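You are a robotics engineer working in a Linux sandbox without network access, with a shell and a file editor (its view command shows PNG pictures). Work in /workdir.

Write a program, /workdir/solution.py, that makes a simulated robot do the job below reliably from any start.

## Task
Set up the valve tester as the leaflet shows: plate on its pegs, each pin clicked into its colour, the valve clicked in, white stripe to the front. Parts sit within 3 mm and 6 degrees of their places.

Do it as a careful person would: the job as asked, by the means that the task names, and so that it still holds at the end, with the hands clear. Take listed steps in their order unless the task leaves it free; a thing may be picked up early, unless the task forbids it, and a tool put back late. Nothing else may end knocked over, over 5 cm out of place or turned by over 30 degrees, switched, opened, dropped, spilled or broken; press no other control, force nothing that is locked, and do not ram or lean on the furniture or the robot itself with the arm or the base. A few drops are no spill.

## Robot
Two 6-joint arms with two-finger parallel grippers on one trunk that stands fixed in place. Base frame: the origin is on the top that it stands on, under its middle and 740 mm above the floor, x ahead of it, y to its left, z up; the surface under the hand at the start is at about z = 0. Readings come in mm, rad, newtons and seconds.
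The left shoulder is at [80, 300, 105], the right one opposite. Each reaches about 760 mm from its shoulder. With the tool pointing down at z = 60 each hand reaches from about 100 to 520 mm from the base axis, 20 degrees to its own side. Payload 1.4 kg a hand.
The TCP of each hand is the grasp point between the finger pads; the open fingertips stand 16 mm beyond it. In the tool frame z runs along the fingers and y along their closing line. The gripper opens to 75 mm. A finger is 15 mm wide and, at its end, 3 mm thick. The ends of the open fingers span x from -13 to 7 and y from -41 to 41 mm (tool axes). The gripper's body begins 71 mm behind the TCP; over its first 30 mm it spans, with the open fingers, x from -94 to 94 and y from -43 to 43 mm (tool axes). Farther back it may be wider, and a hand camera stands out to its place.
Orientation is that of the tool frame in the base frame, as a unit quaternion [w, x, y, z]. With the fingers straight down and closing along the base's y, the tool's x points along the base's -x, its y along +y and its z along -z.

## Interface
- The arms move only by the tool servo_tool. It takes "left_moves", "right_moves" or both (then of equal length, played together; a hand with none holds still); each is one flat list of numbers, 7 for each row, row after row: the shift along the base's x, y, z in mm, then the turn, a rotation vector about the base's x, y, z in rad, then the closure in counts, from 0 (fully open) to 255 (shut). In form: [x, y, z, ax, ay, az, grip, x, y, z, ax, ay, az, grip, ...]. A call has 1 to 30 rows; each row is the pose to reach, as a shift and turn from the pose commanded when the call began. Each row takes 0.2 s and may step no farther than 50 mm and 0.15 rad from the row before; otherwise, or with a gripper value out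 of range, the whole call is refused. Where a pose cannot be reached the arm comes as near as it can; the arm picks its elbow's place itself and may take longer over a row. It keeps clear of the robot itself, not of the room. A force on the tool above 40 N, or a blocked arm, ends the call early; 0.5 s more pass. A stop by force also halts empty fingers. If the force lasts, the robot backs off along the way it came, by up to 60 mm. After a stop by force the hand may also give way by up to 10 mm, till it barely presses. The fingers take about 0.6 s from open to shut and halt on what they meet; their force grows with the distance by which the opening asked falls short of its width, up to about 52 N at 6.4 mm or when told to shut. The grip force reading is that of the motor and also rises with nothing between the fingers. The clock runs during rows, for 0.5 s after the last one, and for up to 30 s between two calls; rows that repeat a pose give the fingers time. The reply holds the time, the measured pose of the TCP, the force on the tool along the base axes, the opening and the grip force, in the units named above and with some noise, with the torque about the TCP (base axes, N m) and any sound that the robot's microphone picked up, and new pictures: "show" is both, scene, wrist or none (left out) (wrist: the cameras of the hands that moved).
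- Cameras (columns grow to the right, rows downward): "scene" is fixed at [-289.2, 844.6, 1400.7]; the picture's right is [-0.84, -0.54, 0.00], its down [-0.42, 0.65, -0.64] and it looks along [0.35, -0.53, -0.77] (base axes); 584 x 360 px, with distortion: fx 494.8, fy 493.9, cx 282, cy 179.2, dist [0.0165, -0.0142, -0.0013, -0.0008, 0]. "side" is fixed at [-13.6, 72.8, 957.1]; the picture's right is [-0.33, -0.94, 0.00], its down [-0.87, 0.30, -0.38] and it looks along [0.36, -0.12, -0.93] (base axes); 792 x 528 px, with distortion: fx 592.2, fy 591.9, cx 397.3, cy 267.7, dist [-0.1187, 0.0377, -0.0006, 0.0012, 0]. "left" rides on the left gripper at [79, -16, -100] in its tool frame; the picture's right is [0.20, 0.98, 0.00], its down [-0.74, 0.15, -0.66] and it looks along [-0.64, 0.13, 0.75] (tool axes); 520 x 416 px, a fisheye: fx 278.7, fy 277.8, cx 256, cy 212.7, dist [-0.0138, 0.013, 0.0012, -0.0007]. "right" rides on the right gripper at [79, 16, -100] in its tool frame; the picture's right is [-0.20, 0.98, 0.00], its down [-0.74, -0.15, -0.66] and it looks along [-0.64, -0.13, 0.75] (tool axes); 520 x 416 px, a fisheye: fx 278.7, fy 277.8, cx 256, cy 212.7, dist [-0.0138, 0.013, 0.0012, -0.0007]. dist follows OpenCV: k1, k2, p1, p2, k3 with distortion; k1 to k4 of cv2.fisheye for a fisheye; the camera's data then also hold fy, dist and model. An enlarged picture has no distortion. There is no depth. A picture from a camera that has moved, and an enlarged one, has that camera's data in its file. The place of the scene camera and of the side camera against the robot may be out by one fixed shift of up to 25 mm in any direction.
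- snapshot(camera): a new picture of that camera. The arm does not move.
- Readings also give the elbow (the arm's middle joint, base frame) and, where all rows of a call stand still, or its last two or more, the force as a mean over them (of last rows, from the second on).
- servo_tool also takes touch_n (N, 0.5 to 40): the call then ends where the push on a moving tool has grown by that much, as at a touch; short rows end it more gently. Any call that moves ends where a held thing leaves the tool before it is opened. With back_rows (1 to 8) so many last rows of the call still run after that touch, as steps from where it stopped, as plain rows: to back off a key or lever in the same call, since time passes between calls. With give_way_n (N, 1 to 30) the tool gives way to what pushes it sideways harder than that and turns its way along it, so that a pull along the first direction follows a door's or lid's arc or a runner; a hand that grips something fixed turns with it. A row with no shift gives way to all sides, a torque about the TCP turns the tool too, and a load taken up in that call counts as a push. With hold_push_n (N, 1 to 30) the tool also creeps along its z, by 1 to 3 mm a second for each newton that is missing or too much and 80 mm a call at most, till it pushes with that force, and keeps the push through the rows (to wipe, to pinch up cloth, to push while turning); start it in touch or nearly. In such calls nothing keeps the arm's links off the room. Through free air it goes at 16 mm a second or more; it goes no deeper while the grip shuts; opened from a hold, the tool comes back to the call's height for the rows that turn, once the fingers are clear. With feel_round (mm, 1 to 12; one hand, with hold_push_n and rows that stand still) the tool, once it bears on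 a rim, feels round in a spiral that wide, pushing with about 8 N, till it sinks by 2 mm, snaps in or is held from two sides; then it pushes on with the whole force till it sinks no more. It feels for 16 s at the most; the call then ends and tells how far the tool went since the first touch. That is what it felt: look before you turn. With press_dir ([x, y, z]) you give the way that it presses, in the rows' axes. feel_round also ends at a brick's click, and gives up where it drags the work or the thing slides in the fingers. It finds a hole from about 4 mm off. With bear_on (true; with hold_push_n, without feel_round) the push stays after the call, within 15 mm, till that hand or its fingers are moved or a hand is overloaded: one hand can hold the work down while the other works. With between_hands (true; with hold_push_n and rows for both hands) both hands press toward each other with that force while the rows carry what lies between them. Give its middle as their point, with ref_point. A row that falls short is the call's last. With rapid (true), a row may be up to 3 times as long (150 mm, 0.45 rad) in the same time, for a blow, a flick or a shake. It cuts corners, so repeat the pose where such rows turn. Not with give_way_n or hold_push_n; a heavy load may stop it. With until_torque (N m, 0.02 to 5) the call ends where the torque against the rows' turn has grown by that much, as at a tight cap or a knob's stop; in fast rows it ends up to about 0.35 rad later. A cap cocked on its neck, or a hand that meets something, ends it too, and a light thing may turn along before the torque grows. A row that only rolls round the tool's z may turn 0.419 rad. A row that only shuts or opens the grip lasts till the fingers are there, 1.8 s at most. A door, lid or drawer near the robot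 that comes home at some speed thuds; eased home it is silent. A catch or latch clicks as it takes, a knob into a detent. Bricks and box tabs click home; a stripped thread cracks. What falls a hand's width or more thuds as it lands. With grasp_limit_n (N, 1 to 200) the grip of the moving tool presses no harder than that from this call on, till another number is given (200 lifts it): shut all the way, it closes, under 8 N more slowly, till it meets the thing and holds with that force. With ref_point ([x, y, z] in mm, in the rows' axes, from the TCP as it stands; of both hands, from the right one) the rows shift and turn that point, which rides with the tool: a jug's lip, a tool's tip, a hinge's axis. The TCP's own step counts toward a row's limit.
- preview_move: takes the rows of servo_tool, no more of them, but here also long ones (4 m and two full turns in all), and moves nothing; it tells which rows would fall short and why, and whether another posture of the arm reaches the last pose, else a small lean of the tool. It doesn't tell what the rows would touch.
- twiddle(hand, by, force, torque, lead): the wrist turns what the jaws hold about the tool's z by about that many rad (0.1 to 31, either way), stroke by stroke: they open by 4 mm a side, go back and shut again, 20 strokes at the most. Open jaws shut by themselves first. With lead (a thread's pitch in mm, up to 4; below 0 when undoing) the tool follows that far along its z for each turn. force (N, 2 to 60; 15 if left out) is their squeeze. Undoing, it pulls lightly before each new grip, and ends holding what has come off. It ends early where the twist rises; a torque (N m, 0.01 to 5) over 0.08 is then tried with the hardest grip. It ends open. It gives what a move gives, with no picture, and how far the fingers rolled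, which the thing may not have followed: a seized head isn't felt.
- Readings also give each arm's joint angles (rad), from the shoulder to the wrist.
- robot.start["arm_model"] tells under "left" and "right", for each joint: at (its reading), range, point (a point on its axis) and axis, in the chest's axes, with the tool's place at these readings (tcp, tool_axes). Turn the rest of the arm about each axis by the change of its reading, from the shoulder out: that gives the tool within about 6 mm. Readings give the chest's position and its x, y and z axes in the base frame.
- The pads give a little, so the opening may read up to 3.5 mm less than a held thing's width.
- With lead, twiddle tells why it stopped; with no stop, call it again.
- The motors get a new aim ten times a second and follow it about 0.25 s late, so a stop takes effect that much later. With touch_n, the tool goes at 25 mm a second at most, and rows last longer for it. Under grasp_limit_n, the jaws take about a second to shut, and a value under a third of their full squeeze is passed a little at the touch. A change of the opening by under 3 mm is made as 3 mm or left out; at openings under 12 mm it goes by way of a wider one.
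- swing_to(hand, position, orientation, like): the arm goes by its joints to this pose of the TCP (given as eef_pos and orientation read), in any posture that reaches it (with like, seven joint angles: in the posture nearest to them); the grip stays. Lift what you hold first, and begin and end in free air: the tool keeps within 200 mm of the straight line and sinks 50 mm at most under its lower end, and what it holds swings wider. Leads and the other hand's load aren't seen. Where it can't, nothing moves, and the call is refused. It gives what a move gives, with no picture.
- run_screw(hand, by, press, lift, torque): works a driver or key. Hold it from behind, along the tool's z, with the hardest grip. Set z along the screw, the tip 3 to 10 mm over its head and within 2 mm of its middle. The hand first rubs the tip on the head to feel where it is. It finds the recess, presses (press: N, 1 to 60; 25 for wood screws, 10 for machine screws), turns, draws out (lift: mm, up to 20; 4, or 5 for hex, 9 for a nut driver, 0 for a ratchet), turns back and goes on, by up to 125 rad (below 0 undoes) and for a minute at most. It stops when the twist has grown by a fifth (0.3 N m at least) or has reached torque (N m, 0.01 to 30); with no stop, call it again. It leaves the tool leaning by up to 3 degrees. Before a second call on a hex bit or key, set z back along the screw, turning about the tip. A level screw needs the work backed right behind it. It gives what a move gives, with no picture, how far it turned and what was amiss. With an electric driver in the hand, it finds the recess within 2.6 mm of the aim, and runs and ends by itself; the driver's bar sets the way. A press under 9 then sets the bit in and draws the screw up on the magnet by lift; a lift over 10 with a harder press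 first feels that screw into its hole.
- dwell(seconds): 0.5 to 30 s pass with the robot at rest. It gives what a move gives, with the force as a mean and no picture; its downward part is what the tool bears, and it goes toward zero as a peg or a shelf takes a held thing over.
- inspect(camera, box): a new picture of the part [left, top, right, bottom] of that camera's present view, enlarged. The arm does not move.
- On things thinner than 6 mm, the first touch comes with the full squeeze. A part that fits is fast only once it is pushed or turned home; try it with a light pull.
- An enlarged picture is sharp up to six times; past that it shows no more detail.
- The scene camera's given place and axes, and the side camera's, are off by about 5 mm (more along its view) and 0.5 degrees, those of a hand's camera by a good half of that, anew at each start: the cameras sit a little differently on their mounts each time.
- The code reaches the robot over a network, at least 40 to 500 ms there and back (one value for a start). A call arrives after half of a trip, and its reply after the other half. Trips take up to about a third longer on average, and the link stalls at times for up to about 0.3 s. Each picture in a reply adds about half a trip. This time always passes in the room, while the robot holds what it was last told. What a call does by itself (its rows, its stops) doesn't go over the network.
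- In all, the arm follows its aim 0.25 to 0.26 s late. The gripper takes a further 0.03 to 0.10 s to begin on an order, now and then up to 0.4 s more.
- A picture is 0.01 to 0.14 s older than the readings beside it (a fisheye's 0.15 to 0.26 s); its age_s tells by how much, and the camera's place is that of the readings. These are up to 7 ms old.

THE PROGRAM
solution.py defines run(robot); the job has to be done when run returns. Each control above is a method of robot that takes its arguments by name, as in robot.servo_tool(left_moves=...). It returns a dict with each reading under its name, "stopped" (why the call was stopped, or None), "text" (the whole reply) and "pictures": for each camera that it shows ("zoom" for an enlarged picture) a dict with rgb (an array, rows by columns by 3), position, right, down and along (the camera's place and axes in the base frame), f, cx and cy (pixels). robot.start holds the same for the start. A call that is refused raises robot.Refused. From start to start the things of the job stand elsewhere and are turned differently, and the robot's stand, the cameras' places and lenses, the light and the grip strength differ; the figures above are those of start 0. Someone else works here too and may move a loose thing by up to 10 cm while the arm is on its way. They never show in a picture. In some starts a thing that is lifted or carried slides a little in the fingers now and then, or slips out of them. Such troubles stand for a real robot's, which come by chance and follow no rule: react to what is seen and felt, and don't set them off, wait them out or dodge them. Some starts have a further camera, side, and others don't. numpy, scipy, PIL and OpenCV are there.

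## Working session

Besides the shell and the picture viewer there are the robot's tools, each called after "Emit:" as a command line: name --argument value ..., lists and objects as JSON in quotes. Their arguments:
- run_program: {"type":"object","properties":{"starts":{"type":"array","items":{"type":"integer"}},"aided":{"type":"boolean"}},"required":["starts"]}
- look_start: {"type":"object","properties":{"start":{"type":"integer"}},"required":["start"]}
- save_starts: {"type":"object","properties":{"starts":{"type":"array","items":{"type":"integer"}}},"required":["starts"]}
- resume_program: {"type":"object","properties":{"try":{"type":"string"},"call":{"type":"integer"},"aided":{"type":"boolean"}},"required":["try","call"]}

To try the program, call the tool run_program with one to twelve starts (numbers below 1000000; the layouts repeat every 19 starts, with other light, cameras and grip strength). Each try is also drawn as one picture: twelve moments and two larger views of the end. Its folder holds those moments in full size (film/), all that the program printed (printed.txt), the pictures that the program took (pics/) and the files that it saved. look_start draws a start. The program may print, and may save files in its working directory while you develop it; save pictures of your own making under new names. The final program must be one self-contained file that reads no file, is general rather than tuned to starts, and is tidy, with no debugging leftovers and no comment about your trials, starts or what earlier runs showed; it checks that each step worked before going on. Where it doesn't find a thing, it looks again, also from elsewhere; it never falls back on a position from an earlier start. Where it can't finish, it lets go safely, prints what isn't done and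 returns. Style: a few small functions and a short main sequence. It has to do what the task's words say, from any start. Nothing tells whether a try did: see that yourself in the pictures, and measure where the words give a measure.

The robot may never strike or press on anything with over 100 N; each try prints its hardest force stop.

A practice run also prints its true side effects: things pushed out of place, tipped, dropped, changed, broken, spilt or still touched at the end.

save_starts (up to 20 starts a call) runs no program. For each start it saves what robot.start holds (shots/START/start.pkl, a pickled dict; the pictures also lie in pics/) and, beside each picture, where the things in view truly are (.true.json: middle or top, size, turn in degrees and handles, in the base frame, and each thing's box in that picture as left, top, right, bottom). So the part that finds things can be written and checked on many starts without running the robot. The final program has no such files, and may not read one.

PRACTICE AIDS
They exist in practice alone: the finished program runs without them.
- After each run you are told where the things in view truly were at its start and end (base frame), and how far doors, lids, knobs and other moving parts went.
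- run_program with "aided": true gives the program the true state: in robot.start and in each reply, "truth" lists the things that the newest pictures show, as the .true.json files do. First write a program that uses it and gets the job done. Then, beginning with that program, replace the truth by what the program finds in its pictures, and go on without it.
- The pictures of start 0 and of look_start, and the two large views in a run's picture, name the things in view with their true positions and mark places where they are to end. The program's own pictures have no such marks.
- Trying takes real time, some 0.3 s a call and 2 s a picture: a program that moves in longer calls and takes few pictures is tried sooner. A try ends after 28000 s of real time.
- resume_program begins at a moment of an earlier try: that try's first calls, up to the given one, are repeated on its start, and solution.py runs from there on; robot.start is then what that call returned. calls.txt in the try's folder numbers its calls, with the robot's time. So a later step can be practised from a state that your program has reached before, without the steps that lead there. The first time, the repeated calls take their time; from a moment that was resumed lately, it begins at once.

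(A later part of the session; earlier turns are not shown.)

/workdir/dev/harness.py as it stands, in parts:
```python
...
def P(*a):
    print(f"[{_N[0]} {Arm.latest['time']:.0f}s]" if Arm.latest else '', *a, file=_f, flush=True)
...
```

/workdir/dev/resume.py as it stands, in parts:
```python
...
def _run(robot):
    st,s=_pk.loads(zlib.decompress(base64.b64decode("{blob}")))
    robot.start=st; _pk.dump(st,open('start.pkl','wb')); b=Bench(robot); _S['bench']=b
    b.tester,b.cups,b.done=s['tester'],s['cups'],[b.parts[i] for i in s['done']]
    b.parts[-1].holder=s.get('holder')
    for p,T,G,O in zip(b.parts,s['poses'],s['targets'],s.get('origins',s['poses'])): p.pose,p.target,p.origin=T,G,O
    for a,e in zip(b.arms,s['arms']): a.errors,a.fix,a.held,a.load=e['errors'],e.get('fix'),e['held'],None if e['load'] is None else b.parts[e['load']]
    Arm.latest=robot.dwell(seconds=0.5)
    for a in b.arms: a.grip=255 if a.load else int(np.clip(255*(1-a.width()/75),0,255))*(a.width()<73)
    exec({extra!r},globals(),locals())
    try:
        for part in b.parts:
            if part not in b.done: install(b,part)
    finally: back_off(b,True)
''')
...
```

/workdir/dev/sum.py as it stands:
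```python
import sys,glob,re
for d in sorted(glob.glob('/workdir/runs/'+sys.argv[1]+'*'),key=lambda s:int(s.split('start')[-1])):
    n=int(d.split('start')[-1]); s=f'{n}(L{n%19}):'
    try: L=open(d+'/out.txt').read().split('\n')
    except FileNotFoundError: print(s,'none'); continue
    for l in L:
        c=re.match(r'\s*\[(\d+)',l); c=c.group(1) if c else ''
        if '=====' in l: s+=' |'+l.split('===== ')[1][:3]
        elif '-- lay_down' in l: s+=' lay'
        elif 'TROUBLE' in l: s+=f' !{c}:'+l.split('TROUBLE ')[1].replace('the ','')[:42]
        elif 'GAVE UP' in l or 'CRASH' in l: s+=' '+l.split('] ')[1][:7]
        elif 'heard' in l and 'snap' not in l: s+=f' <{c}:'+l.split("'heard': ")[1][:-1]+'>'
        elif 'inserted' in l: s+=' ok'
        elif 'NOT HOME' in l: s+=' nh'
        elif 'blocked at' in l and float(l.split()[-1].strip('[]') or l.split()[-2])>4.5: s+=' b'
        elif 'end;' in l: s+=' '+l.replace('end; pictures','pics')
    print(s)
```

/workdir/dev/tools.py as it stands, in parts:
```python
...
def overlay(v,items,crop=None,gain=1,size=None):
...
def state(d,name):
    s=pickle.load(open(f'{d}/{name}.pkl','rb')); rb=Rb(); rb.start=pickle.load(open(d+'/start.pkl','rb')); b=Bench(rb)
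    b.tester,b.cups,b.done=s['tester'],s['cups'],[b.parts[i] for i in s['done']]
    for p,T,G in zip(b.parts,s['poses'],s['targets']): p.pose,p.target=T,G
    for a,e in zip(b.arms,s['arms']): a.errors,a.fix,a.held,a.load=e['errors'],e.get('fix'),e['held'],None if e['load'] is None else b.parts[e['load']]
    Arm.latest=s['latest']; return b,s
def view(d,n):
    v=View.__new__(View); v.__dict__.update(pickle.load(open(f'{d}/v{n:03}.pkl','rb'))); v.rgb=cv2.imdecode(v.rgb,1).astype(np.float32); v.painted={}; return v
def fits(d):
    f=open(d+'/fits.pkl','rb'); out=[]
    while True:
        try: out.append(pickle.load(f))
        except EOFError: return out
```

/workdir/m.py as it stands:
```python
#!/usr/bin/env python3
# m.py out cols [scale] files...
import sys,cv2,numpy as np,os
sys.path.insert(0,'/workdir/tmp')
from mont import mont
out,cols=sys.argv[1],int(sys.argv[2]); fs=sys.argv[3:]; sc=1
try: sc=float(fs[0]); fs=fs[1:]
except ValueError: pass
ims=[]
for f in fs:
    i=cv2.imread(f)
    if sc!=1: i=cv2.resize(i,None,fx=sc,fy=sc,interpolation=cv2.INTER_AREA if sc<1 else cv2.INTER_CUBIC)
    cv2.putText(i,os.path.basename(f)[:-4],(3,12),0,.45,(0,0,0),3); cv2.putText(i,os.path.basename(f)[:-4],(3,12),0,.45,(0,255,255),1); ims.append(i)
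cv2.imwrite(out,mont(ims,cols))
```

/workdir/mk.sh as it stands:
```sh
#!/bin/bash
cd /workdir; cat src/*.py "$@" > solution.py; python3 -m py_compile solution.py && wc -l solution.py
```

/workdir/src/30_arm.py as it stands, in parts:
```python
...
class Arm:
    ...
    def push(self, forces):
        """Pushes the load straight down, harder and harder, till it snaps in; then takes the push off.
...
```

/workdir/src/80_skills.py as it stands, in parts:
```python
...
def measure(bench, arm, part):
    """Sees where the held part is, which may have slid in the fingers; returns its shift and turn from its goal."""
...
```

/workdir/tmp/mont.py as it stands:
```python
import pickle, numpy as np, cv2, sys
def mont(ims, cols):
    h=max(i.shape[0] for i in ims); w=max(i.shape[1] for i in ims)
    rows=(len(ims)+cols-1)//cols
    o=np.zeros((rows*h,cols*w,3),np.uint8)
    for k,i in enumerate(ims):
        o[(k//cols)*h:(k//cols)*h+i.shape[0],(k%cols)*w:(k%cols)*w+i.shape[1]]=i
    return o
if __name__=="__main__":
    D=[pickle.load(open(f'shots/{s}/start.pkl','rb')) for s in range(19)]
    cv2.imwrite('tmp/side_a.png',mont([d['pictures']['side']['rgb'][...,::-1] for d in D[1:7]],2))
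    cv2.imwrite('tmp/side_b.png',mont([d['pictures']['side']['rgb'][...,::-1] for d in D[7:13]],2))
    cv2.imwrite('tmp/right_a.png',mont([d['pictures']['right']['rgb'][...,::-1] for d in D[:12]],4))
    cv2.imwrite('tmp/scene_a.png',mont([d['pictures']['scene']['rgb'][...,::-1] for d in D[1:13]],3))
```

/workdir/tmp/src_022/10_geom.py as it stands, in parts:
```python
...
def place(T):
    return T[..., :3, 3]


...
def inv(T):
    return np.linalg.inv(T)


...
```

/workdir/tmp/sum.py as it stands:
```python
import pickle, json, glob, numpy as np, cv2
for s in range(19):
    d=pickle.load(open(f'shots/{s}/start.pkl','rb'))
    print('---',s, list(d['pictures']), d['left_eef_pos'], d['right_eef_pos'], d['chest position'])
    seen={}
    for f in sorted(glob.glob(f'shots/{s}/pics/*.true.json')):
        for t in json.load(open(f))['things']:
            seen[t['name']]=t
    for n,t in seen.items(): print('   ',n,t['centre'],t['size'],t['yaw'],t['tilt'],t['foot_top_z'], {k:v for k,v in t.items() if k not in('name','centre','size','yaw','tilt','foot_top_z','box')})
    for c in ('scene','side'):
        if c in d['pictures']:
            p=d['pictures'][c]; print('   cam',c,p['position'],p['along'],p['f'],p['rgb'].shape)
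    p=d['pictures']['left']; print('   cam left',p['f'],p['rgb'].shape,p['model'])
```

Emit:
run_program --starts '[209,210,211,212,213,215,216,217,218,219,220,221]'

```text
start 209: the program ran to its end; ended at 991 s after 662 calls; force stops 0; side effects: none; picture: runs/025_start209/film.png
truly, at the start (base frame, mm): punched test plate middle [353.0, 255.0, 21.0], turned -70.0 degrees; red pin middle [283.0, -239.0, 17.0], turned 102.0 degrees; blue pin middle [342.0, -280.0, 34.0], turned -90.0 degrees; black pin middle [292.0, -305.0, 34.0], turned -90.0 degrees; green pin middle [278.0, -204.0, 17.0], turned 35.0 degrees; yellow pin middle [342.0, -230.0, 34.0], turned -90.0 degrees; red based valve middle [422.0, -250.0, 67.0], turned -65.0 degrees; card valve tester middle [362.0, -25.0, 58.0], turned -90.0 degrees; blue job board middle [357.0, -25.0, 16.0], turned -90.0 degrees; valve tester leaflet middle [619.0, 1.0, 133.0], turned -92.0 degrees
truly, at the end (base frame, mm): punched test plate middle [325.0, -25.0, 105.0], turned -90.0 degrees; red pin middle [350.0, 40.0, 101.0], turned 100.0 degrees; blue pin middle [298.0, 14.0, 101.0], turned -75.0 degrees; black pin middle [298.0, -38.0, 101.0], turned -90.0 degrees; green pin middle [350.0, -64.0, 101.0], turned -101.0 degrees; yellow pin middle [298.0, -90.0, 101.0], turned -90.0 degrees; red based valve middle [412.0, -103.0, 135.0], turned -90.0 degrees; card valve tester middle [362.0, -25.0, 58.0], turned -90.0 degrees; blue job board middle [357.0, -25.0, 16.0], turned -90.0 degrees

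start 210: the program ran to its end; ended at 1299 s after 855 calls; force stops 0; side effects: none; picture: runs/025_start210/film.png
truly, at the start (base frame, mm): punched test plate middle [346.0, 301.0, 21.0], turned 148.0 degrees; red pin middle [292.0, -205.0, 34.0], turned -90.0 degrees; blue pin middle [325.0, -223.0, 17.0], turned 4.0 degrees; black pin middle [292.0, -255.0, 34.0], turned -90.0 degrees; green pin middle [283.0, -134.0, 17.0], turned -2.0 degrees; yellow pin middle [321.0, -179.0, 17.0], turned -95.0 degrees; red based valve middle [422.0, -200.0, 67.0], turned -65.0 degrees; card valve tester middle [362.0, 25.0, 58.0], turned -90.0 degrees; blue job board middle [357.0, 25.0, 16.0], turned -90.0 degrees; valve tester leaflet middle [627.0, 41.0, 133.0], turned -90.0 degrees
truly, at the end (base frame, mm): punched test plate middle [324.0, 25.0, 105.0], turned -90.0 degrees; red pin middle [350.0, 90.0, 101.0], turned -31.0 degrees; blue pin middle [298.0, 64.0, 101.0], turned -146.0 degrees; black pin middle [298.0, 12.0, 101.0], turned -91.0 degrees; green pin middle [350.0, -14.0, 101.0], turned 145.0 degrees; yellow pin middle [298.0, -40.0, 101.0], turned 168.0 degrees; red based valve middle [412.0, -53.0, 135.0], turned -90.0 degrees; card valve tester middle [362.0, 25.0, 58.0], turned -90.0 degrees; blue job board middle [357.0, 25.0, 16.0], turned -90.0 degrees; valve tester leaflet middle [627.0, 41.0, 133.0], turned -90.0 degrees
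Setback: no free way for the right arm.

start 211: the program ran to its end; ended at 1137 s after 655 calls; force stops 0; side effects: none; picture: runs/025_start211/film.png
truly, at the start (base frame, mm): punched test plate middle [357.0, 187.0, 21.0], turned -86.0 degrees; red pin middle [292.0, -305.0, 34.0], turned -90.0 degrees; blue pin middle [353.0, -341.0, 17.0], turned 115.0 degrees; black pin middle [277.0, -334.0, 17.0], turned -56.0 degrees; green pin middle [282.0, -277.0, 17.0], turned 27.0 degrees; yellow pin middle [342.0, -280.0, 34.0], turned -90.0 degrees; red based valve middle [422.0, -300.0, 67.0], turned -65.0 degrees; card valve tester middle [362.0, -75.0, 58.0], turned -90.0 degrees; blue job board middle [357.0, -75.0, 16.0], turned -90.0 degrees; valve tester leaflet middle [622.0, -90.0, 133.0], turned -91.0 degrees
truly, at the end (base frame, mm): punched test plate middle [324.0, -75.0, 105.0], turned -90.0 degrees; red pin middle [350.0, -10.0, 101.0], turned -89.0 degrees; blue pin middle [298.0, -36.0, 101.0], turned -150.0 degrees; black pin middle [298.0, -88.0, 101.0], turned -176.0 degrees; green pin middle [350.0, -114.0, 101.0], turned 169.0 degrees; yellow pin middle [298.0, -140.0, 101.0], turned -89.0 degrees; red based valve middle [412.0, -153.0, 135.0], turned -90.0 degrees; card valve tester middle [362.0, -75.0, 58.0], turned -90.0 degrees; blue job board middle [357.0, -75.0, 16.0], turned -90.0 degrees; valve tester leaflet middle [622.0, -90.0, 133.0], turned -91.0 degrees

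start 212: the program ran to its end; ended at 1270 s after 615 calls; force stops 0; side effects: none; picture: runs/025_start212/film.png
truly, at the start (base frame, mm): punched test plate middle [357.0, 287.0, 21.0], turned -86.0 degrees; red pin middle [292.0, -205.0, 34.0], turned -90.0 degrees; blue pin middle [342.0, -230.0, 34.0], turned -90.0 degrees; black pin middle [295.0, -275.0, 17.0], turned 40.0 degrees; green pin middle [292.0, -155.0, 34.0], turned -90.0 degrees; yellow pin middle [342.0, -180.0, 34.0], turned -90.0 degrees; red based valve middle [422.0, -200.0, 67.0], turned -65.0 degrees; card valve tester middle [362.0, 25.0, 58.0], turned -90.0 degrees; blue job board middle [357.0, 25.0, 16.0], turned -90.0 degrees; valve tester leaflet middle [618.0, -2.0, 133.0], turned -91.0 degrees
truly, at the end (base frame, mm): punched test plate middle [324.0, 26.0, 105.0], turned -90.0 degrees; red pin middle [350.0, 90.0, 101.0], turned -46.0 degrees; blue pin middle [298.0, 64.0, 101.0], turned -61.0 degrees; black pin middle [305.0, 33.0, 104.0], turned 153.0 degrees; green pin middle [350.0, -14.0, 101.0], turned -76.0 degrees; yellow pin middle [298.0, -40.0, 101.0], turned -90.0 degrees; red based valve middle [412.0, -53.0, 135.0], turned -90.0 degrees; card valve tester middle [362.0, 25.0, 58.0], turned -90.0 degrees; blue job board middle [357.0, 25.0, 16.0], turned -90.0 degrees
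Setback: the black pin is not where it was.
Setback: the black pin is not to be seen.
Setback: the black pin is not to be seen.
Setback: the black pin is not to be seen.

start 213: the program ran to its end; ended at 899 s after 530 calls; force stops 0; side effects: none; picture: runs/025_start213/film.png
truly, at the start (base frame, mm): punched test plate middle [349.0, 298.0, 21.0], turned 18.0 degrees; red pin middle [292.0, -205.0, 34.0], turned -90.0 degrees; blue pin middle [342.0, -230.0, 34.0], turned -90.0 degrees; black pin middle [292.0, -255.0, 34.0], turned -90.0 degrees; green pin middle [274.0, -175.0, 17.0], turned 38.0 degrees; yellow pin middle [342.0, -180.0, 34.0], turned -90.0 degrees; red based valve middle [422.0, -200.0, 67.0], turned -65.0 degrees; card valve tester middle [362.0, 25.0, 58.0], turned -90.0 degrees; blue job board middle [357.0, 25.0, 16.0], turned -90.0 degrees; valve tester leaflet middle [612.0, 24.0, 133.0], turned -90.0 degrees
truly, at the end (base frame, mm): punched test plate middle [325.0, 25.0, 105.0], turned -90.0 degrees; red pin middle [350.0, 90.0, 101.0], turned -28.0 degrees; blue pin middle [298.0, 64.0, 101.0], turned -58.0 degrees; black pin middle [298.0, 12.0, 101.0], turned -88.0 degrees; green pin middle [350.0, -14.0, 101.0], turned 176.0 degrees; yellow pin middle [298.0, -40.0, 101.0], turned -88.0 degrees; red based valve middle [412.0, -53.0, 135.0], turned -90.0 degrees; card valve tester middle [362.0, 25.0, 58.0], turned -90.0 degrees; blue job board middle [357.0, 25.0, 16.0], turned -90.0 degrees; valve tester leaflet middle [612.0, 24.0, 133.0], turned -90.0 degrees
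Setback: the right arm falls short.

start 215: the program ran to its end; ended at 1090 s after 547 calls; force stops 0; side effects: none; picture: runs/025_start215/film.png
truly, at the start (base frame, mm): punched test plate middle [357.0, 287.0, 21.0], turned -86.0 degrees; red pin middle [292.0, -205.0, 34.0], turned -90.0 degrees; blue pin middle [339.0, -251.0, 17.0], turned 6.0 degrees; black pin middle [292.0, -255.0, 34.0], turned -90.0 degrees; green pin middle [292.0, -155.0, 34.0], turned -90.0 degrees; yellow pin middle [342.0, -180.0, 34.0], turned -90.0 degrees; red based valve middle [422.0, -200.0, 67.0], turned -65.0 degrees; card valve tester middle [362.0, 25.0, 58.0], turned -90.0 degrees; blue job board middle [357.0, 25.0, 16.0], turned -90.0 degrees; valve tester leaflet middle [623.0, 28.0, 133.0], turned -91.0 degrees
truly, at the end (base frame, mm): punched test plate middle [324.0, 25.0, 105.0], turned -90.0 degrees; red pin middle [293.0, -219.0, 28.0], turned 67.0 degrees; blue pin middle [298.0, 64.0, 101.0], turned -15.0 degrees; black pin middle [298.0, 12.0, 101.0], turned -74.0 degrees; green pin middle [350.0, -14.0, 101.0], turned -74.0 degrees; yellow pin middle [298.0, -40.0, 101.0], turned -74.0 degrees; red based valve middle [412.0, -53.0, 135.0], turned -90.0 degrees; card valve tester middle [362.0, 25.0, 58.0], turned -90.0 degrees; blue job board middle [357.0, 25.0, 16.0], turned -90.0 degrees; valve tester leaflet middle [623.0, 28.0, 133.0], turned -91.0 degrees
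Setback: no free way for the right arm.
Setback: no free way for the right arm.
Setback: no free way for the right arm.
Setback: no free way for the right arm.
Setback: no free way for the right arm.

start 216: the program ran to its end; ended at 183 s after 91 calls; force stops 0; side effects: none; picture: runs/025_start216/film.png
truly, at the start (base frame, mm): punched test plate middle [307.0, 287.0, 21.0], turned -86.0 degrees; red pin middle [242.0, -205.0, 34.0], turned -90.0 degrees; blue pin middle [292.0, -230.0, 34.0], turned -90.0 degrees; black pin middle [242.0, -255.0, 34.0], turned -90.0 degrees; green pin middle [242.0, -155.0, 34.0], turned -90.0 degrees; yellow pin middle [278.0, -187.0, 17.0], turned -35.0 degrees; red based valve middle [372.0, -200.0, 67.0], turned -65.0 degrees; card valve tester middle [312.0, 25.0, 58.0], turned -90.0 degrees; valve tester leaflet middle [575.0, 49.0, 133.0], turned -89.0 degrees; blue job board middle [307.0, 25.0, 16.0], turned -90.0 degrees
truly, at the end (base frame, mm): punched test plate middle [220.0, 269.0, 21.0], turned -87.0 degrees; red pin middle [242.0, -205.0, 34.0], turned -90.0 degrees; blue pin middle [292.0, -230.0, 34.0], turned -90.0 degrees; black pin middle [242.0, -255.0, 34.0], turned -90.0 degrees; green pin middle [242.0, -155.0, 34.0], turned -90.0 degrees; yellow pin middle [279.0, -187.0, 17.0], turned 7.0 degrees; red based valve middle [372.0, -200.0, 67.0], turned -65.0 degrees; card valve tester middle [312.0, 25.0, 58.0], turned -90.0 degrees; blue job board middle [307.0, 25.0, 16.0], turned -90.0 degrees; valve tester leaflet middle [575.0, 49.0, 133.0], turned -89.0 degrees
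Setback: the plate is not where it was.
Setback: the left camera has nowhere to look from.
Setback: the left camera has nowhere to look from.
Setback: the left camera has nowhere to look from.
Setback: the left camera has nowhere to look from.
Stopped: plate. Not in place: plate, blue pin, red pin, yellow pin, green pin, black pin, valve

start 217: the program ran to its end; ended at 846 s after 450 calls; force stops 0; side effects: none; picture: runs/025_start217/film.png
truly, at the start (base frame, mm): punched test plate middle [357.0, 237.0, 21.0], turned -86.0 degrees; red pin middle [292.0, -255.0, 34.0], turned -90.0 degrees; blue pin middle [342.0, -280.0, 34.0], turned -90.0 degrees; black pin middle [292.0, -305.0, 34.0], turned -90.0 degrees; green pin middle [292.0, -205.0, 34.0], turned -90.0 degrees; yellow pin middle [342.0, -230.0, 34.0], turned -90.0 degrees; red based valve middle [422.0, -250.0, 67.0], turned -65.0 degrees; card valve tester middle [362.0, -25.0, 58.0], turned -90.0 degrees; blue job board middle [357.0, -25.0, 16.0], turned -90.0 degrees; valve tester leaflet middle [610.0, -25.0, 133.0], turned -90.0 degrees
truly, at the end (base frame, mm): punched test plate middle [324.0, -25.0, 105.0], turned -90.0 degrees; red pin middle [350.0, 40.0, 101.0], turned -91.0 degrees; blue pin middle [298.0, 14.0, 101.0], turned -76.0 degrees; black pin middle [298.0, -38.0, 101.0], turned -91.0 degrees; green pin middle [350.0, -64.0, 101.0], turned -91.0 degrees; yellow pin middle [298.0, -90.0, 101.0], turned -91.0 degrees; red based valve middle [412.0, -103.0, 135.0], turned -90.0 degrees; card valve tester middle [362.0, -25.0, 58.0], turned -90.0 degrees; blue job board middle [357.0, -25.0, 16.0], turned -90.0 degrees; valve tester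 leaflet middle [610.0, -25.0, 133.0], turned -90.0 degrees

start 218: the program ran to its end; ended at 822 s after 569 calls; force stops 0; side effects: none; picture: runs/025_start218/film.png
truly, at the start (base frame, mm): punched test plate middle [307.0, 187.0, 21.0], turned -86.0 degrees; red pin middle [242.0, -305.0, 34.0], turned -90.0 degrees; blue pin middle [292.0, -330.0, 34.0], turned -90.0 degrees; black pin middle [242.0, -355.0, 34.0], turned -90.0 degrees; green pin middle [257.0, -241.0, 17.0], turned 69.0 degrees; yellow pin middle [292.0, -280.0, 34.0], turned -90.0 degrees; red based valve middle [372.0, -300.0, 67.0], turned -65.0 degrees; card valve tester middle [312.0, -75.0, 58.0], turned -90.0 degrees; blue job board middle [307.0, -75.0, 16.0], turned -90.0 degrees; valve tester leaflet middle [560.0, -75.0, 133.0], turned -90.0 degrees
truly, at the end (base frame, mm): punched test plate middle [274.0, -75.0, 105.0], turned -90.0 degrees; red pin middle [300.0, -10.0, 101.0], turned -89.0 degrees; blue pin middle [248.0, -36.0, 101.0], turned -90.0 degrees; black pin middle [248.0, -88.0, 101.0], turned -89.0 degrees; green pin middle [300.0, -114.0, 101.0], turned 126.0 degrees; yellow pin middle [248.0, -140.0, 101.0], turned -135.0 degrees; red based valve middle [362.0, -153.0, 135.0], turned -89.0 degrees; card valve tester middle [312.0, -75.0, 58.0], turned -90.0 degrees; blue job board middle [307.0, -75.0, 16.0], turned -90.0 degrees; valve tester leaflet middle [560.0, -75.0, 133.0], turned -90.0 degrees

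start 219: the program ran to its end; ended at 1686 s after 1138 calls; force stops 0; side effects: none; picture: runs/025_start219/film.png
truly, at the start (base frame, mm): punched test plate middle [307.0, 237.0, 21.0], turned -86.0 degrees; red pin middle [257.0, -243.0, 17.0], turned 128.0 degrees; blue pin middle [276.0, -284.0, 17.0], turned -32.0 degrees; black pin middle [242.0, -305.0, 34.0], turned -90.0 degrees; green pin middle [242.0, -205.0, 34.0], turned -90.0 degrees; yellow pin middle [292.0, -230.0, 34.0], turned -90.0 degrees; red based valve middle [372.0, -250.0, 67.0], turned -65.0 degrees; card valve tester middle [312.0, -25.0, 58.0], turned -90.0 degrees; blue job board middle [307.0, -25.0, 16.0], turned -90.0 degrees; valve tester leaflet middle [563.0, -28.0, 133.0], turned -91.0 degrees
truly, at the end (base frame, mm): punched test plate middle [274.0, -24.0, 105.0], turned -90.0 degrees; red pin middle [301.0, 41.0, 101.0], turned -145.0 degrees; blue pin middle [249.0, 14.0, 101.0], turned -47.0 degrees; black pin middle [249.0, -38.0, 101.0], turned -88.0 degrees; green pin middle [301.0, -63.0, 101.0], turned -90.0 degrees; yellow pin middle [249.0, -90.0, 101.0], turned -74.0 degrees; red based valve middle [581.0, -667.0, 19.0], turned -163.0 degrees; card valve tester middle [313.0, -24.0, 58.0], turned -90.0 degrees; blue job board middle [307.0, -25.0, 16.0], turned -90.0 degrees; valve tester leaflet middle [564.0, -27.0, 133.0], turned -91.0 degrees
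Setback: the right arm stopped: stopped in row 3 (right hand): the held thing left the tool; the commanded pose is now the measured one.
Setback: the valve does not find its way in.
Setback: the valve is not to be made out in the fingers.
Setback: the valve is not to be made out in the fingers.

start 220: the program ran to its end; ended at 904 s after 581 calls; force stops 0; side effects: none; picture: runs/025_start220/film.png
truly, at the start (base frame, mm): punched test plate middle [357.0, 187.0, 21.0], turned -86.0 degrees; red pin middle [292.0, -305.0, 34.0], turned -90.0 degrees; blue pin middle [342.0, -330.0, 34.0], turned -90.0 degrees; black pin middle [299.0, -336.0, 17.0], turned 33.0 degrees; green pin middle [302.0, -266.0, 17.0], turned -9.0 degrees; yellow pin middle [342.0, -280.0, 34.0], turned -90.0 degrees; red based valve middle [423.0, -296.0, 68.0], turned -60.0 degrees; card valve tester middle [362.0, -75.0, 58.0], turned -90.0 degrees; blue job board middle [357.0, -75.0, 16.0], turned -90.0 degrees; valve tester leaflet middle [614.0, -49.0, 133.0], turned -90.0 degrees
truly, at the end (base frame, mm): punched test plate middle [324.0, -75.0, 105.0], turned -90.0 degrees; red pin middle [350.0, -10.0, 101.0], turned -89.0 degrees; blue pin middle [298.0, -36.0, 101.0], turned -90.0 degrees; black pin middle [298.0, -88.0, 101.0], turned 146.0 degrees; green pin middle [350.0, -114.0, 101.0], turned 168.0 degrees; yellow pin middle [298.0, -140.0, 101.0], turned -90.0 degrees; red based valve middle [412.0, -153.0, 135.0], turned -90.0 degrees; card valve tester middle [362.0, -75.0, 58.0], turned -90.0 degrees; blue job board middle [357.0, -75.0, 16.0], turned -90.0 degrees; valve tester leaflet middle [614.0, -49.0, 133.0], turned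 -90.0 degrees

start 221: the program ran to its end; ended at 835 s after 585 calls; force stops 0; side effects: none; picture: runs/025_start221/film.png
truly, at the start (base frame, mm): punched test plate middle [307.0, 287.0, 21.0], turned -86.0 degrees; red pin middle [242.0, -205.0, 34.0], turned -90.0 degrees; blue pin middle [276.0, -245.0, 17.0], turned 36.0 degrees; black pin middle [227.0, -264.0, 17.0], turned -102.0 degrees; green pin middle [242.0, -155.0, 34.0], turned -90.0 degrees; yellow pin middle [292.0, -180.0, 34.0], turned -90.0 degrees; red based valve middle [372.0, -200.0, 67.0], turned -65.0 degrees; card valve tester middle [312.0, 25.0, 58.0], turned -90.0 degrees; valve tester leaflet middle [564.0, 50.0, 133.0], turned -91.0 degrees; blue job board middle [307.0, 25.0, 16.0], turned -90.0 degrees
truly, at the end (base frame, mm): punched test plate middle [275.0, 26.0, 105.0], turned -90.0 degrees; red pin middle [300.0, 90.0, 101.0], turned -92.0 degrees; blue pin middle [248.0, 64.0, 101.0], turned 176.0 degrees; black pin middle [257.0, 21.0, 110.0], turned -172.0 degrees; green pin middle [300.0, -14.0, 101.0], turned -77.0 degrees; yellow pin middle [248.0, -40.0, 101.0], turned -76.0 degrees; red based valve middle [362.0, -53.0, 135.0], turned -90.0 degrees; card valve tester middle [312.0, 25.0, 58.0], turned -90.0 degrees; blue job board middle [307.0, 25.0, 16.0], turned -90.0 degrees; valve tester leaflet middle [564.0, 50.0, 133.0], turned -91.0 degrees
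```

```bash
cd /workdir; python3 dev/sum.py 025; grep -v "preview ref" runs/025_start221/out.txt | sed -n '/===== black/,/===== valve/p' | cut -c1-210
```

```text
209(L0): |pla ok |blu ok |red lay nh ok |yel ok |gre lay nh ok |bla ok |val ok [662 991s] pics 146 cpu 148
210(L1): |pla ok |blu lay nh ok |red !276:no free way for right arm ok |yel lay nh ok |gre lay b nh ok |bla ok |val ok [855 1299s] pics 178 cpu 176
211(L2): |pla ok |blu lay nh ok |red ok |yel ok |gre lay nh ok |bla nh ok |val ok [655 1136s] pics 154 cpu 154
212(L3): |pla ok |blu ok |red ok |yel ok |gre ok |bla !337:black pin is not where it was lay b nh !473:black pin is not to be seen !517:black pin is not to be seen !556:black pin is not to be seen GAVE UP |val ok [615 1270s] pics 171 cpu 220
213(L4): |pla ok |blu ok |red ok |yel ok |gre !327:right arm falls short nh ok |bla ok |val ok [530 899s] pics 123 cpu 123
215(L6): |pla ok |blu lay nh ok |red !248:no free way for right arm !253:no free way for right arm !258:no free way for right arm lay !302:no free way for right arm !307:no free way for right arm GAVE UP lay b b |yel ok |gre ok |bla ok |val ok [547 1090s] pics 121 cpu 147
216(L7): |pla !69:plate is not where it was !81:left camera has nowhere to look from !83:left camera has nowhere to look from !85:left camera has nowhere to look from !87:left camera has nowhere to look from GAVE UP !89:plate [91 182s] pics 28 cpu 58
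217(L8): |pla ok |blu ok |red ok |yel ok |gre ok |bla ok |val ok [450 846s] pics 108 cpu 113
218(L9): |pla b ok |blu ok |red ok |yel ok |gre lay nh ok |bla ok |val ok [569 822s] pics 127 cpu 135
219(L10): |pla ok |blu lay nh ok |red lay nh ok |yel ok |gre ok |bla ok |val !646:right arm stopped: stopped in row 3 (right lay b ok !937:valve does not find its way in lay b !1111:valve is not to be made out in fingers !1122:valve is not to be made out in fingers GAVE UP lay <1133:'thud'> [1138 1686s] pics 250 cpu 226
220(L11): |pla ok |blu ok |red ok |yel ok |gre lay nh ok |bla lay nh ok |val ok [581 904s] pics 141 cpu 147
221(L12): |pla ok |blu nh ok |red b ok |yel ok |gre ok |bla lay b ok |val ok [585 835s] pics 136 cpu 131
[402 590s] ===== black pin
   [405 600s] r n3 [0. 0. 0.]  pos [ 202.3 -286.5  136.5] F [1.2 0.3 0.6] w 74.5  
[408 605s]   STUDY black pin v101 0.51 [ 232.8 -269.3   16.1] z-axis [ 10. 100.   0.] hd 84
[448 605s] plan black pin 3.9s right tool z [ -3. -26. -97.] x [ 10.  96. -26.] grip [-12.   -0.  -12.8] rest [ 274.3 -287.5   17. ]
[448 605s] -- pick
   [449 616s] r n3 [0. 0. 0.]  pos [ 229.  -287.5  108.4] F [ 0.2  1.  -1.3] w 21.0  
[454 628s]   fit look_again [103] 0.60 moved [ 0.1 -1.2  0.2  0.   0.  -0.9]
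[457 631s]   fit look_again [104] 0.61 moved [-0.3 -0.5  0.1 -0.  -0.  -0.1]
   [460 636s] r n3 [0. 0. 0.] {'grasp_limit_n': 20} pos [ 225.6 -285.5   28. ] F [0.2 0.2 2.1] w 2.9  
   [462 639s] r n3 [0. 0. 0.] {'grasp_limit_n': 200} pos [ 223.3 -286.3   60.2] F [-3.   0.5 -2.4] w 2.5  
[462 639s] -- lay_down
[470 658s] -- let_go
   [471 660s] r n3 [0. 0. 0.]  pos [ 265.7 -274.3   27.7] F [ 0.3 -0.7  1.9] w 21.6  
   [476 673s] r n3 [0. 0. 0.]  pos [ 239.4 -289.1  133.7] F [ 1.3 -0.8  0.5] w 75.0  
[479 678s]   STUDY black pin v105 0.69 [ 277.9 -291.2   16.7] z-axis [   1. -100.    0.] hd -89
[479 678s] plan black pin 0.7s right tool z [ -1.  54. -84.] x [-1. 84. 54.] grip [-11.7   0.   20.6] rest None
[479 678s] -- pick
   [480 682s] r n3 [0. 0. 0.]  pos [ 258.6 -316.8  126.4] F [ 0.5  0.6 -1.4] w 21.0  
[484 691s]   fit look_again [107] 0.79 moved [-1.6  0.1  0.2 -0.   0.  -0.6]
[487 694s]   fit look_again [108] 0.80 moved [ 0.3 -0.2  0.1  0.  -0.   0. ]
   [490 698s] r n3 [0. 0. 0.] {'grasp_limit_n': 20} pos [ 271.1 -307.1   30. ] F [0.2 0.4 3.4] w 11.5  
   [492 702s] r n3 [0. 0. 0.] {'grasp_limit_n': 200} pos [ 270.7 -306.1   60.8] F [-1.9  0.3 -2.7] w 11.1  
[492 702s] -- insert
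[497 714s] -- line_up
[502 719s]   fit measure ['l111 0.98 [ 0.5 -0.6 -0.2]', 'r112 0.98 [-0.7 -0.8  0.2]'] 0.86 moved [-1.  -0.6 -1.  -1.5  1.7  0.1]
[502 719s]      off [-1.3 -0.7 30.5 -1.5  1.7 -0.1]
[505 721s]   fit measure ['l113 0.93 [-0.1  0.7  0.2]', 114] 0.83 moved [ 0.2  0.3 -0.3  0.2 -0.   0. ]
[505 721s]      off [-1.4  1.3 18.6 -0.4  0.8  0. ]
[510 726s]   fit measure ['l115 0.99 [-0.2  0.6  0.3]', 116] 0.83 moved [-0.8 -0.5  0.4 -0.2  0.2  0. ]
[510 726s]   fit measure better 0.84 moved [-0.8 -0.3  0.4 -0.6  0.1  0. ]
[510 726s]      off [-0.9 -1.2 21.4 -0.5  0.   0.1]
[515 732s]   fit measure ['l117 0.98 [ 0.1 -0.4 -0.2]', 118] 0.79 moved [-0.2  0.  -1.4  0.  -0.   0. ]
[515 732s]      off [ 0.2  0.1 19.6  0.  -0.3 -0.1]
[523 742s]      blocked at [2.9 2.  5.6]
[525 742s]   fit measure ['l119 0.94 [0.1 0.6 0. ]', 120] 0.75 moved [-0.8 -1.2  1.8 -1.1  1.  -0. ]
[525 742s]   fit measure better 0.82 moved [-0.3 -0.7  2.4 -3.   3.1 -0. ]
[525 742s]      off [ 1.7  0.5 14.4 -2.1  2.4 -0.4]
[525 742s] -- let_go
   [526 745s] r n3 [0. 0. 0.]  pos [248.2   4.7 129.7] F [-0.8  1.5  1.3] w 34.0  
[530 748s]   fit in_place [121, 122] 0.50 moved [-0.7  0.9 -0.5 -0.2  0.1 -0. ]
[530 748s] inserted  [-0.7  0.9 -0.5 -0.2  0.1 -0. ]
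[530 748s] ===== valve
```

```bash
cd /workdir && grep -v "preview ref" runs/025_start212/out.txt | sed -n '/===== black/,/===== valve/p' | cut -c1-210 | head -70
```

```text
[315 559s] ===== black pin
   [318 569s] r n3 [0. 0. 0.]  pos [ 275.8 -287.6  136.9] F [1.2 0.6 2. ] w 74.5  
[321 575s]   STUDY black pin v78 0.59 [ 287.6 -274.4   16.5] z-axis [-99. -14.  -0.] hd -172
[328 575s] plan black pin 2.7s right tool z [   0.    0. -100.] x [-99. -14.  -0.] grip [-11.  -0. -16.] rest [ 310.9 -285.    17. ]
[328 575s] -- pick
   [329 583s] r n3 [0. 0. 0.]  pos [ 309.2 -303.8  129.9] F [-1.9  1.5 -3.3] w 21.0  
[334 592s]   fit look_again [80] 0.01 moved [-0.1  0.  -0.  -0.   0.   0.2]
[337 595s]   fit look_again [81] 0.01 moved [ 0.1 -0.1  0.   0.  -0.  -0.3]
[337 595s] TROUBLE the black pin is not where it was
[337 595s] -- back_off
   [343 609s] r n3 [0. 0. 0.]  pos [ 307.5 -297.2  153.9] F [0.3 1.5 0.3] w 74.5  
[346 615s]   STUDY black pin v82 0.39 [ 282.  -256.8   30.4] z-axis [  0.   0. 100.] hd -0
[350 623s]   seen black pin v84 0.75 [ 367.7 -293.6   16.4] z-axis [-100.   -8.   -0.] hd -176
[350 623s]   seen valve v84 0.69 [ 413.1 -203.1   27.5] z-axis [ -0.   1. 100.] hd 25
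[350 623s] survey (10, -240) 5.2s cups [(283, -257), (332, -233), (283, -208), (283, -159), (333, -184)]
[354 638s]   STUDY black pin v86 0.67 [ 366.  -289.4   16.2] z-axis [-99. -10.  -0.] hd -174
[359 638s] plan black pin 2.8s right tool z [ 50.   5. -87.] x [-86.  -9. -50.] grip [-11.9  -0.   15.8] rest [ 385.9 -285.6   17. ]
[359 638s] -- pick
   [360 645s] r n3 [0. 0. 0.]  pos [ 399.  -313.7   93. ] F [-2.5  0.3 -1.5] w 20.4  
[364 653s]   fit look_again [88] 0.49 moved [-0.7 -1.4 -0.3 -0.   0.  -0.6]
[367 657s]   fit look_again [89] 0.50 moved [-0.4 -0.9 -0.5 -0.   0.  -0. ]
   [370 662s] r n3 [0. 0. 0.] {'grasp_limit_n': 20} pos [ 363.  -294.6   33.6] F [-1.5  1.2  1.6] w 11.2  
   [372 666s] r n3 [0. 0. 0.] {'grasp_limit_n': 200} pos [ 357.9 -294.6   61.1] F [ 1.7  0.9 -2.7] w 10.9  
[372 666s] -- lay_down
[378 677s] -- let_go
   [379 679s] r n3 [0. 0. 0.]  pos [ 391.7 -300.    30.1] F [ 1.  -1.4  3.6] w 33.9  
   [383 690s] r n3 [0. 0. 0.]  pos [ 394.6 -305.7  150.8] F [-1.5 -0.3 -2.4] w 74.5  
[386 697s]   STUDY black pin v90 0.70 [ 387.2 -289.9   14.9] z-axis [-49. -87.   0.] hd -119
[386 697s] plan black pin 0.3s right tool z [ 26.  47. -84.] x [42. 73. 54.] grip [-11.7   0.   24.6] rest None
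[386 697s] -- pick
   [387 701s] r n3 [0. 0. 0.]  pos [ 408.1 -319.2  118.8] F [-2.7  0.7 -1.4] w 21.3  
[393 716s]   fit look_again [92] 0.78 moved [-2.   4.3 -0.2 -0.   0.  -0.8]
[396 719s]   fit look_again [93] 0.74 moved [ 0.1  1.3 -0.3  0.  -0.   0.1]
   [399 724s] r n3 [0. 0. 0.] {'grasp_limit_n': 20} pos [ 383.5 -308.2   26.8] F [-1.4 -0.4  2.1] w 11.2  
   [401 728s] r n3 [0. 0. 0.] {'grasp_limit_n': 200} pos [ 380.6 -306.4   57.9] F [ 2.  -1.8 -1.4] w 10.9  
[401 728s] -- insert
[406 742s] -- line_up
[411 748s]   fit measure ['l96 0.98 [ 0.2 -0.4 -0.4]', 'r97 0.97 [-0.9  0.2 -0.1]'] 0.83 moved [ 0.5  0.3  0.8 -0.6  0.4 -0. ]
[411 748s]      off [ 0.4 -1.1 32.3 -0.8  0.2 -0.2]
[415 752s]   fit measure ['l98 0.97 [ 0.3 -0.4 -0.2]', 99] 0.83 moved [-0.1 -0.1  0.2 -0.4  0.   0. ]
[415 752s]      off [ 0.5 -0.1 20.6 -0.3 -0.1 -0.2]
[422 763s]      blocked at [1.6 0.7 6.8]
[424 763s]   fit measure ['l100 0.88 [0.1 0.6 0.2]', 101] 0.76 moved [-0.4 -0.2  0.6 -1.3  1.2  0. ]
[424 763s]   fit measure better 0.77 moved [-0.2  0.   0.7 -1.8  1.7  0. ]
[424 763s]      off [ 1.   0.2 14.1 -1.2  1.1 -0.1]
[424 763s] -- let_go
   [425 766s] r n3 [0. 0. 0.]  pos [288.2  13.7 148.3] F [ 0.2 -0.2  1.1] w 33.9  
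[429 770s]   fit in_place [102, 103] 0.37 moved [-1.   2.2 -0.4 -0.3 -0.2 -0. ]
[429 770s] NOT HOME  [-1.   2.2 -0.4 -0.3 -0.2 -0. ]
[438 795s]   seen black pin v106 0.35 [291.2  19.7 103.6] z-axis [ 86. -51.  -0.] hd -31
[438 795s] survey (20, 0) 9.4s cups [(283, -257), (283, -208), (283, -159), (333, -184), (332, -235)]
   [441 814s] r n3 [0. 0. 0.]  pos [ 227.4 -131.6  184. ] F [1.7 1.3 2.4] w 74.5  
[444 820s]   seen black pin v108 0.50 [293.4  12.9 112.7] z-axis [  0.  -0. 100.] hd 45
[444 820s] survey (-110, -130) 2.3s cups [(288, -154), (337, -229), (287, -204), (338, -179), (286, -254)]
[449 834s]   STUDY black pin v110 0.33 [305.4  13.1 103.7] z-axis [ 99. -15.  -0.] hd -9
[453 844s] survey (-110, 130) 2.3s cups [(288, -154), (337, -229), (287, -204), (338, -179), (286, -254)]
[458 856s]   seen valve v114 0.67 [ 412.5 -201.6   28.5] z-axis [ -0.   1. 100.] hd 23
[458 856s] survey (10, -240) 6.3s cups [(333, -231), (283, -256), (284, -156), (284, -206), (333, -181)]
[463 875s] survey (30, 250) 2.4s cups [(333, -231), (283, -256), (284, -156), (284, -206), (333, -181)]
[468 890s]   seen valve v118 0.38 [ 399.1 -217.7   28.4] z-axis [ -2.   3. 100.] hd 21
[468 890s] survey (30, -400) 3.4s cups [(284, -156), (284, -206), (333, -181), (279, -261), (328, -238)]
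[473 908s] survey (30, 400) 1.4s cups [(284, -156), (284, -206), (333, -181), (279, -261), (328, -238)]
[473 908s] TROUBLE the black pin is not to be seen
[473 908s] -- back_off
[479 920s]   seen black pin v122 0.35 [ 276.1 -118.1   17. ] z-axis [  2. 100.  -0.] hd 89
[479 920s] survey (20, 0) 7.9s cups [(284, -156), (284, -206), (333, -181), (279, -261), (328, -238)]
[483 938s]   seen black pin v124 0.36 [213.7  42.8   6.4] z-axis [  -1. -100.   -0.] hd -91
[483 938s] survey (-110, 130) 2.1s cups [(284, -156), (284, -206), (333, -181), (279, -261), (328, -238), (215, 21)]
[488 953s]   seen black pin v126 0.39 [293.9  11.8 112.1] z-axis [  0.  -0. 100.] hd 45
[488 953s] survey (-110, -130) 2.2s cups [(215, 21), (286, -154), (336, -179), (335, -229), (285, -204), (284, -254)]
```

```bash
cd /workdir && for d in runs/02[0-5]*; do [ -f $d/out.txt ] && awk -v d=$d '/=====/{p=$4} /inserted  /{if(p!="plate")print d,p,$0}' $d/out.txt; done | cut -c1-150; ls runs/025_start221/plan* runs/025_start212/plan* runs/025_start212/trou* | tr '\n' ' '; cat > tmp/x9.py <<'E'
exec(open('/workdir/dev/tools.py').read())
import json
for d,n in (('025_start221',119),('025_start212',100),('022_start208',69),('022_start191',None)):
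    if n is None: continue
    f=[f for f in fits('/workdir/runs/'+d) if f['caller']=='measure' and f['views'][0][0]==n]
    f=max(f,key=lambda f:f['result'][1]); held=inv(f['start'])@f['result'][0]@f['held'][0]
    print(d,json.dumps(held.round(5).tolist()))
E
python3 tmp/x9.py
```

```text
runs/025_start219 valve [756 1166s] inserted  [ 1.3 -1.2 -1.5 -0.6  0.4 -0.1]
runs/025_start221 black [530 748s] inserted  [-0.7  0.9 -0.5 -0.2  0.1 -0. ]
runs/025_start212/plan146.pkl runs/025_start212/plan212.pkl runs/025_start212/plan263.pkl runs/025_start212/plan321.pkl runs/025_start212/plan354.pkl runs/025_start212/plan386.pkl runs/025_start212/plan48.pkl runs/025_start212/plan562.pkl runs/025_start212/plan91.pkl runs/025_start212/trouble337.pkl runs/025_start212/trouble473.pkl runs/025_start212/trouble517.pkl runs/025_start212/trouble556.pkl runs/025_start221/plan149.pkl runs/025_start221/plan210.pkl runs/025_start221/plan279.pkl runs/025_start221/plan333.pkl runs/025_start221/plan408.pkl runs/025_start221/plan479.pkl runs/025_start221/plan48.pkl runs/025_start221/plan536.pkl runs/025_start221/plan96.pkl 025_start221 [[-0.44147, 0.00219, -0.89727, 13.58792], [-0.00198, 0.99999, 0.00342, 0.54096], [0.89728, 0.00329, -0.44146, 17.80677], [0.0, 0.0, 0.0, 1.0]]
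025_start212 [[-0.49457, 0.00254, -0.86913, 13.20255], [-0.0075, 0.99995, 0.00719, -0.15776], [0.8691, 0.01007, -0.49453, 22.36125], [0.0, 0.0, 0.0, 1.0]]
022_start208 [[-0.49784, -0.00035, -0.86727, 11.54032], [0.00297, 0.99999, -0.00211, 0.26574], [0.86726, -0.00363, -0.49784, 17.93428], [0.0, 0.0, 0.0, 1.0]]
```

```bash
cd /workdir && cat > tmp/exp1.py <<'E'
a=b.arms[1]; p=b.parts[5]; b.done=[x for x in b.done if x is not p]
a.load,a.held,a.grip,a.fix=p,np.array(HELD),255,None; b.arms[0].fix=None; a.errors
_S['loud']=1
measure(b,a,p)
for F in (4,7,10,13,17):
    P('PUSH',F); a.push([F]); measure(b,a,p)
    if a.snapped: break
raise SystemExit
E
sed -i 's/    finally: back_off(b,True)/    finally: back_off(b,True)/' dev/resume.py; sed -i 's/^raise SystemExit/raise Trouble("end")/' tmp/exp1.py
python3 dev/resume.py 025_start221 plan536 "HELD=[[-0.44147, 0.00219, -0.89727, 13.58792], [-0.00198, 0.99999, 0.00342, 0.54096], [0.89728, 0.00329, -0.44146, 17.80677], [0.0, 0.0, 0.0, 1.0]]
$(cat tmp/exp1.py)"
```

```text
1446 solution.py
```

Emit:
resume_program --try "025_start221" --call 525

```text
start 221: the program ran to its end; ended at 765 s after 25 calls; force stops 0; side effects: vtester black is still touched; picture: runs/026_start221/film.png
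truly, at the start (base frame, mm): punched test plate middle [307.0, 287.0, 21.0], turned -86.0 degrees; red pin middle [242.0, -205.0, 34.0], turned -90.0 degrees; blue pin middle [276.0, -245.0, 17.0], turned 36.0 degrees; black pin middle [227.0, -264.0, 17.0], turned -102.0 degrees; green pin middle [242.0, -155.0, 34.0], turned -90.0 degrees; yellow pin middle [292.0, -180.0, 34.0], turned -90.0 degrees; red based valve middle [372.0, -200.0, 67.0], turned -65.0 degrees; card valve tester middle [312.0, 25.0, 58.0], turned -90.0 degrees; valve tester leaflet middle [564.0, 50.0, 133.0], turned -91.0 degrees; blue job board middle [307.0, 25.0, 16.0], turned -90.0 degrees
truly, at the end (base frame, mm): punched test plate middle [274.0, 26.0, 105.0], turned -90.0 degrees; red pin middle [300.0, 90.0, 101.0], turned -92.0 degrees; blue pin middle [248.0, 64.0, 101.0], turned 176.0 degrees; black pin middle [249.0, 13.0, 107.0], turned -170.0 degrees; green pin middle [300.0, -14.0, 101.0], turned -77.0 degrees; yellow pin middle [248.0, -40.0, 101.0], turned -76.0 degrees; red based valve middle [372.0, -200.0, 67.0], turned -65.0 degrees; card valve tester middle [312.0, 25.0, 58.0], turned -90.0 degrees; blue job board middle [307.0, 25.0, 16.0], turned -90.0 degrees; valve tester leaflet middle [564.0, 50.0, 133.0], turned -91.0 degrees
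```

```bash
cd /workdir && cut -c1-200 runs/026_start221/out.txt; cd runs/026_start221; ../../m.py ../../tmp/a.png 6 0.55 o001.jpg o003.jpg o005.jpg o007.jpg o009.jpg o011.jpg o002.jpg o004.jpg o006.jpg o008.jpg o010.jpg o012.jpg
```

```text
[3 744s]   fit measure ['l1 0.91 [-2.1  0.6  0.3]', 'r2 0.88 [-1.4 -0.2 -0.4]'] 0.83 moved [ 0.3  0.2 -0.1 -0.3  0.2 -0. ]
[3 744s]   fit measure better 0.83 moved [ 0.3  0.4  0.  -0.6  0.2  0. ]
[3 744s]      off [ 1.6  0.9 14.5 -2.7  2.7 -0.4]
[3 744s] PUSH 4
   [5 747s] r n4 [ -8.6 -14.9 -26.7]  pos [248.5   3.8 129. ] F [-0.6  0.7  5.7] w 11.1  
[8 748s]   fit measure ['l3 0.93 [-0.1  0.6  0.3]', 4] 0.81 moved [ 0.   0.2 -0.1 -0.   0.1  0. ]
[8 748s]   fit measure better 0.81 moved [ 0.   0.2 -0.1 -0.1  0.1  0. ]
[8 748s]      off [ 1.5  1.1 14.4 -2.7  2.8 -0.3]
[8 748s] PUSH 7
[13 752s]   fit measure ['l5 0.91 [-0.2  0.6  0.2]', 6] 0.79 moved [ 0.3  0.5 -0.2  0.2 -0.2  0. ]
[13 752s]      off [ 0.4  0.9  6.9 -3.1  3.1 -0.3]
[13 752s] PUSH 10
[18 757s]   fit measure ['l7 0.94 [-0.2  0.6  0.3]', 8] 0.76 moved [-0.2 -0.3  0.1 -0.2 -0.  -0. ]
[18 757s]      off [ 0.6  0.3  6.8 -3.3  3.3 -0.2]
[18 757s] PUSH 13
[23 761s]   fit measure ['l9 0.94 [-0.1  0.7  0.2]', 10] 0.77 moved [ 0.3  0.2  0.   0.2 -0.3 -0. ]
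[23 761s]   fit measure better 0.77 moved [ 0.3  0.3  0.  -0.1 -0.3  0. ]
[23 761s]      off [ 0.6  0.9  6.8 -3.2  3.  -0.1]
[23 761s] PUSH 17
   [25 765s] r n7 [-43.5 -77.9 -95.1]  pos [247.6   3.8 122.2] F [-1.4 -4.4  2.9] w 11.1 stopped in row 7 (right hand): the arm was blocked; the commanded pose is now the measured one {'stopped in row
[25 765s] TROUBLE the right arm stopped: stopped in row 7 (right hand): the arm was blocked; the commanded pose is now the measured one
[25 765s] end; pictures 10 cpu 4[ WARN:0@0.044] global loadsave.cpp:275 findDecoder imread_('o011.jpg'): can't open/read file: check file path/integrity
Traceback (most recent call last):
  File "/workdir/runs/026_start221/../../m.py", line 12, in <module>
    if sc!=1: i=cv2.resize(i,None,fx=sc,fy=sc,interpolation=cv2.INTER_AREA if sc<1 else cv2.INTER_CUBIC)
                ~~~~~~~~~~^^^^^^^^^^^^^^^^^^^^^^^^^^^^^^^^^^^^^^^^^^^^^^^^^^^^^^^^^^^^^^^^^^^^^^^^^^^^^^
cv2.error: OpenCV(4.12.0) /io/opencv/modules/imgproc/src/resize.cpp:4208: error: (-215:Assertion failed) !ssize.empty() in function 'resize'
```

View /workdir/tmp/a.png

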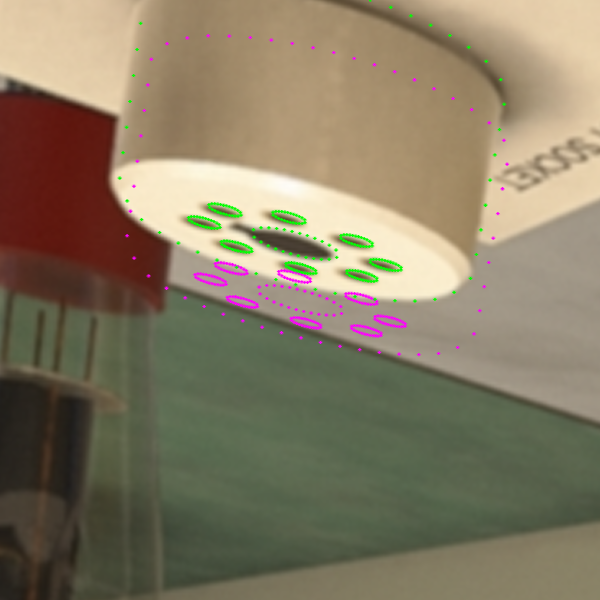

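```bash
cd /workdir && cat > tmp/x10.py <<'E'
exec(open('/workdir/dev/tools.py').read())
d='/workdir/runs/025_start212'
b,s=state(d,'trouble473'); p=b.parts[5]; print(place(b.tester))
ims=[]
for n in (102,103,104,105,106,107,108,109,110,111):
    v=view(d,n); im=overlay(v,[],crop=((295,25,105),50),size=360); cv2.putText(im,str(n),(3,14),0,.5,(0,255,255)); ims.append(im)
cv2.imwrite('tmp/a.png',mont(ims,5))
E
python3 tmp/x10.py
```

```text
[318.52  24.93  95.  ]
```

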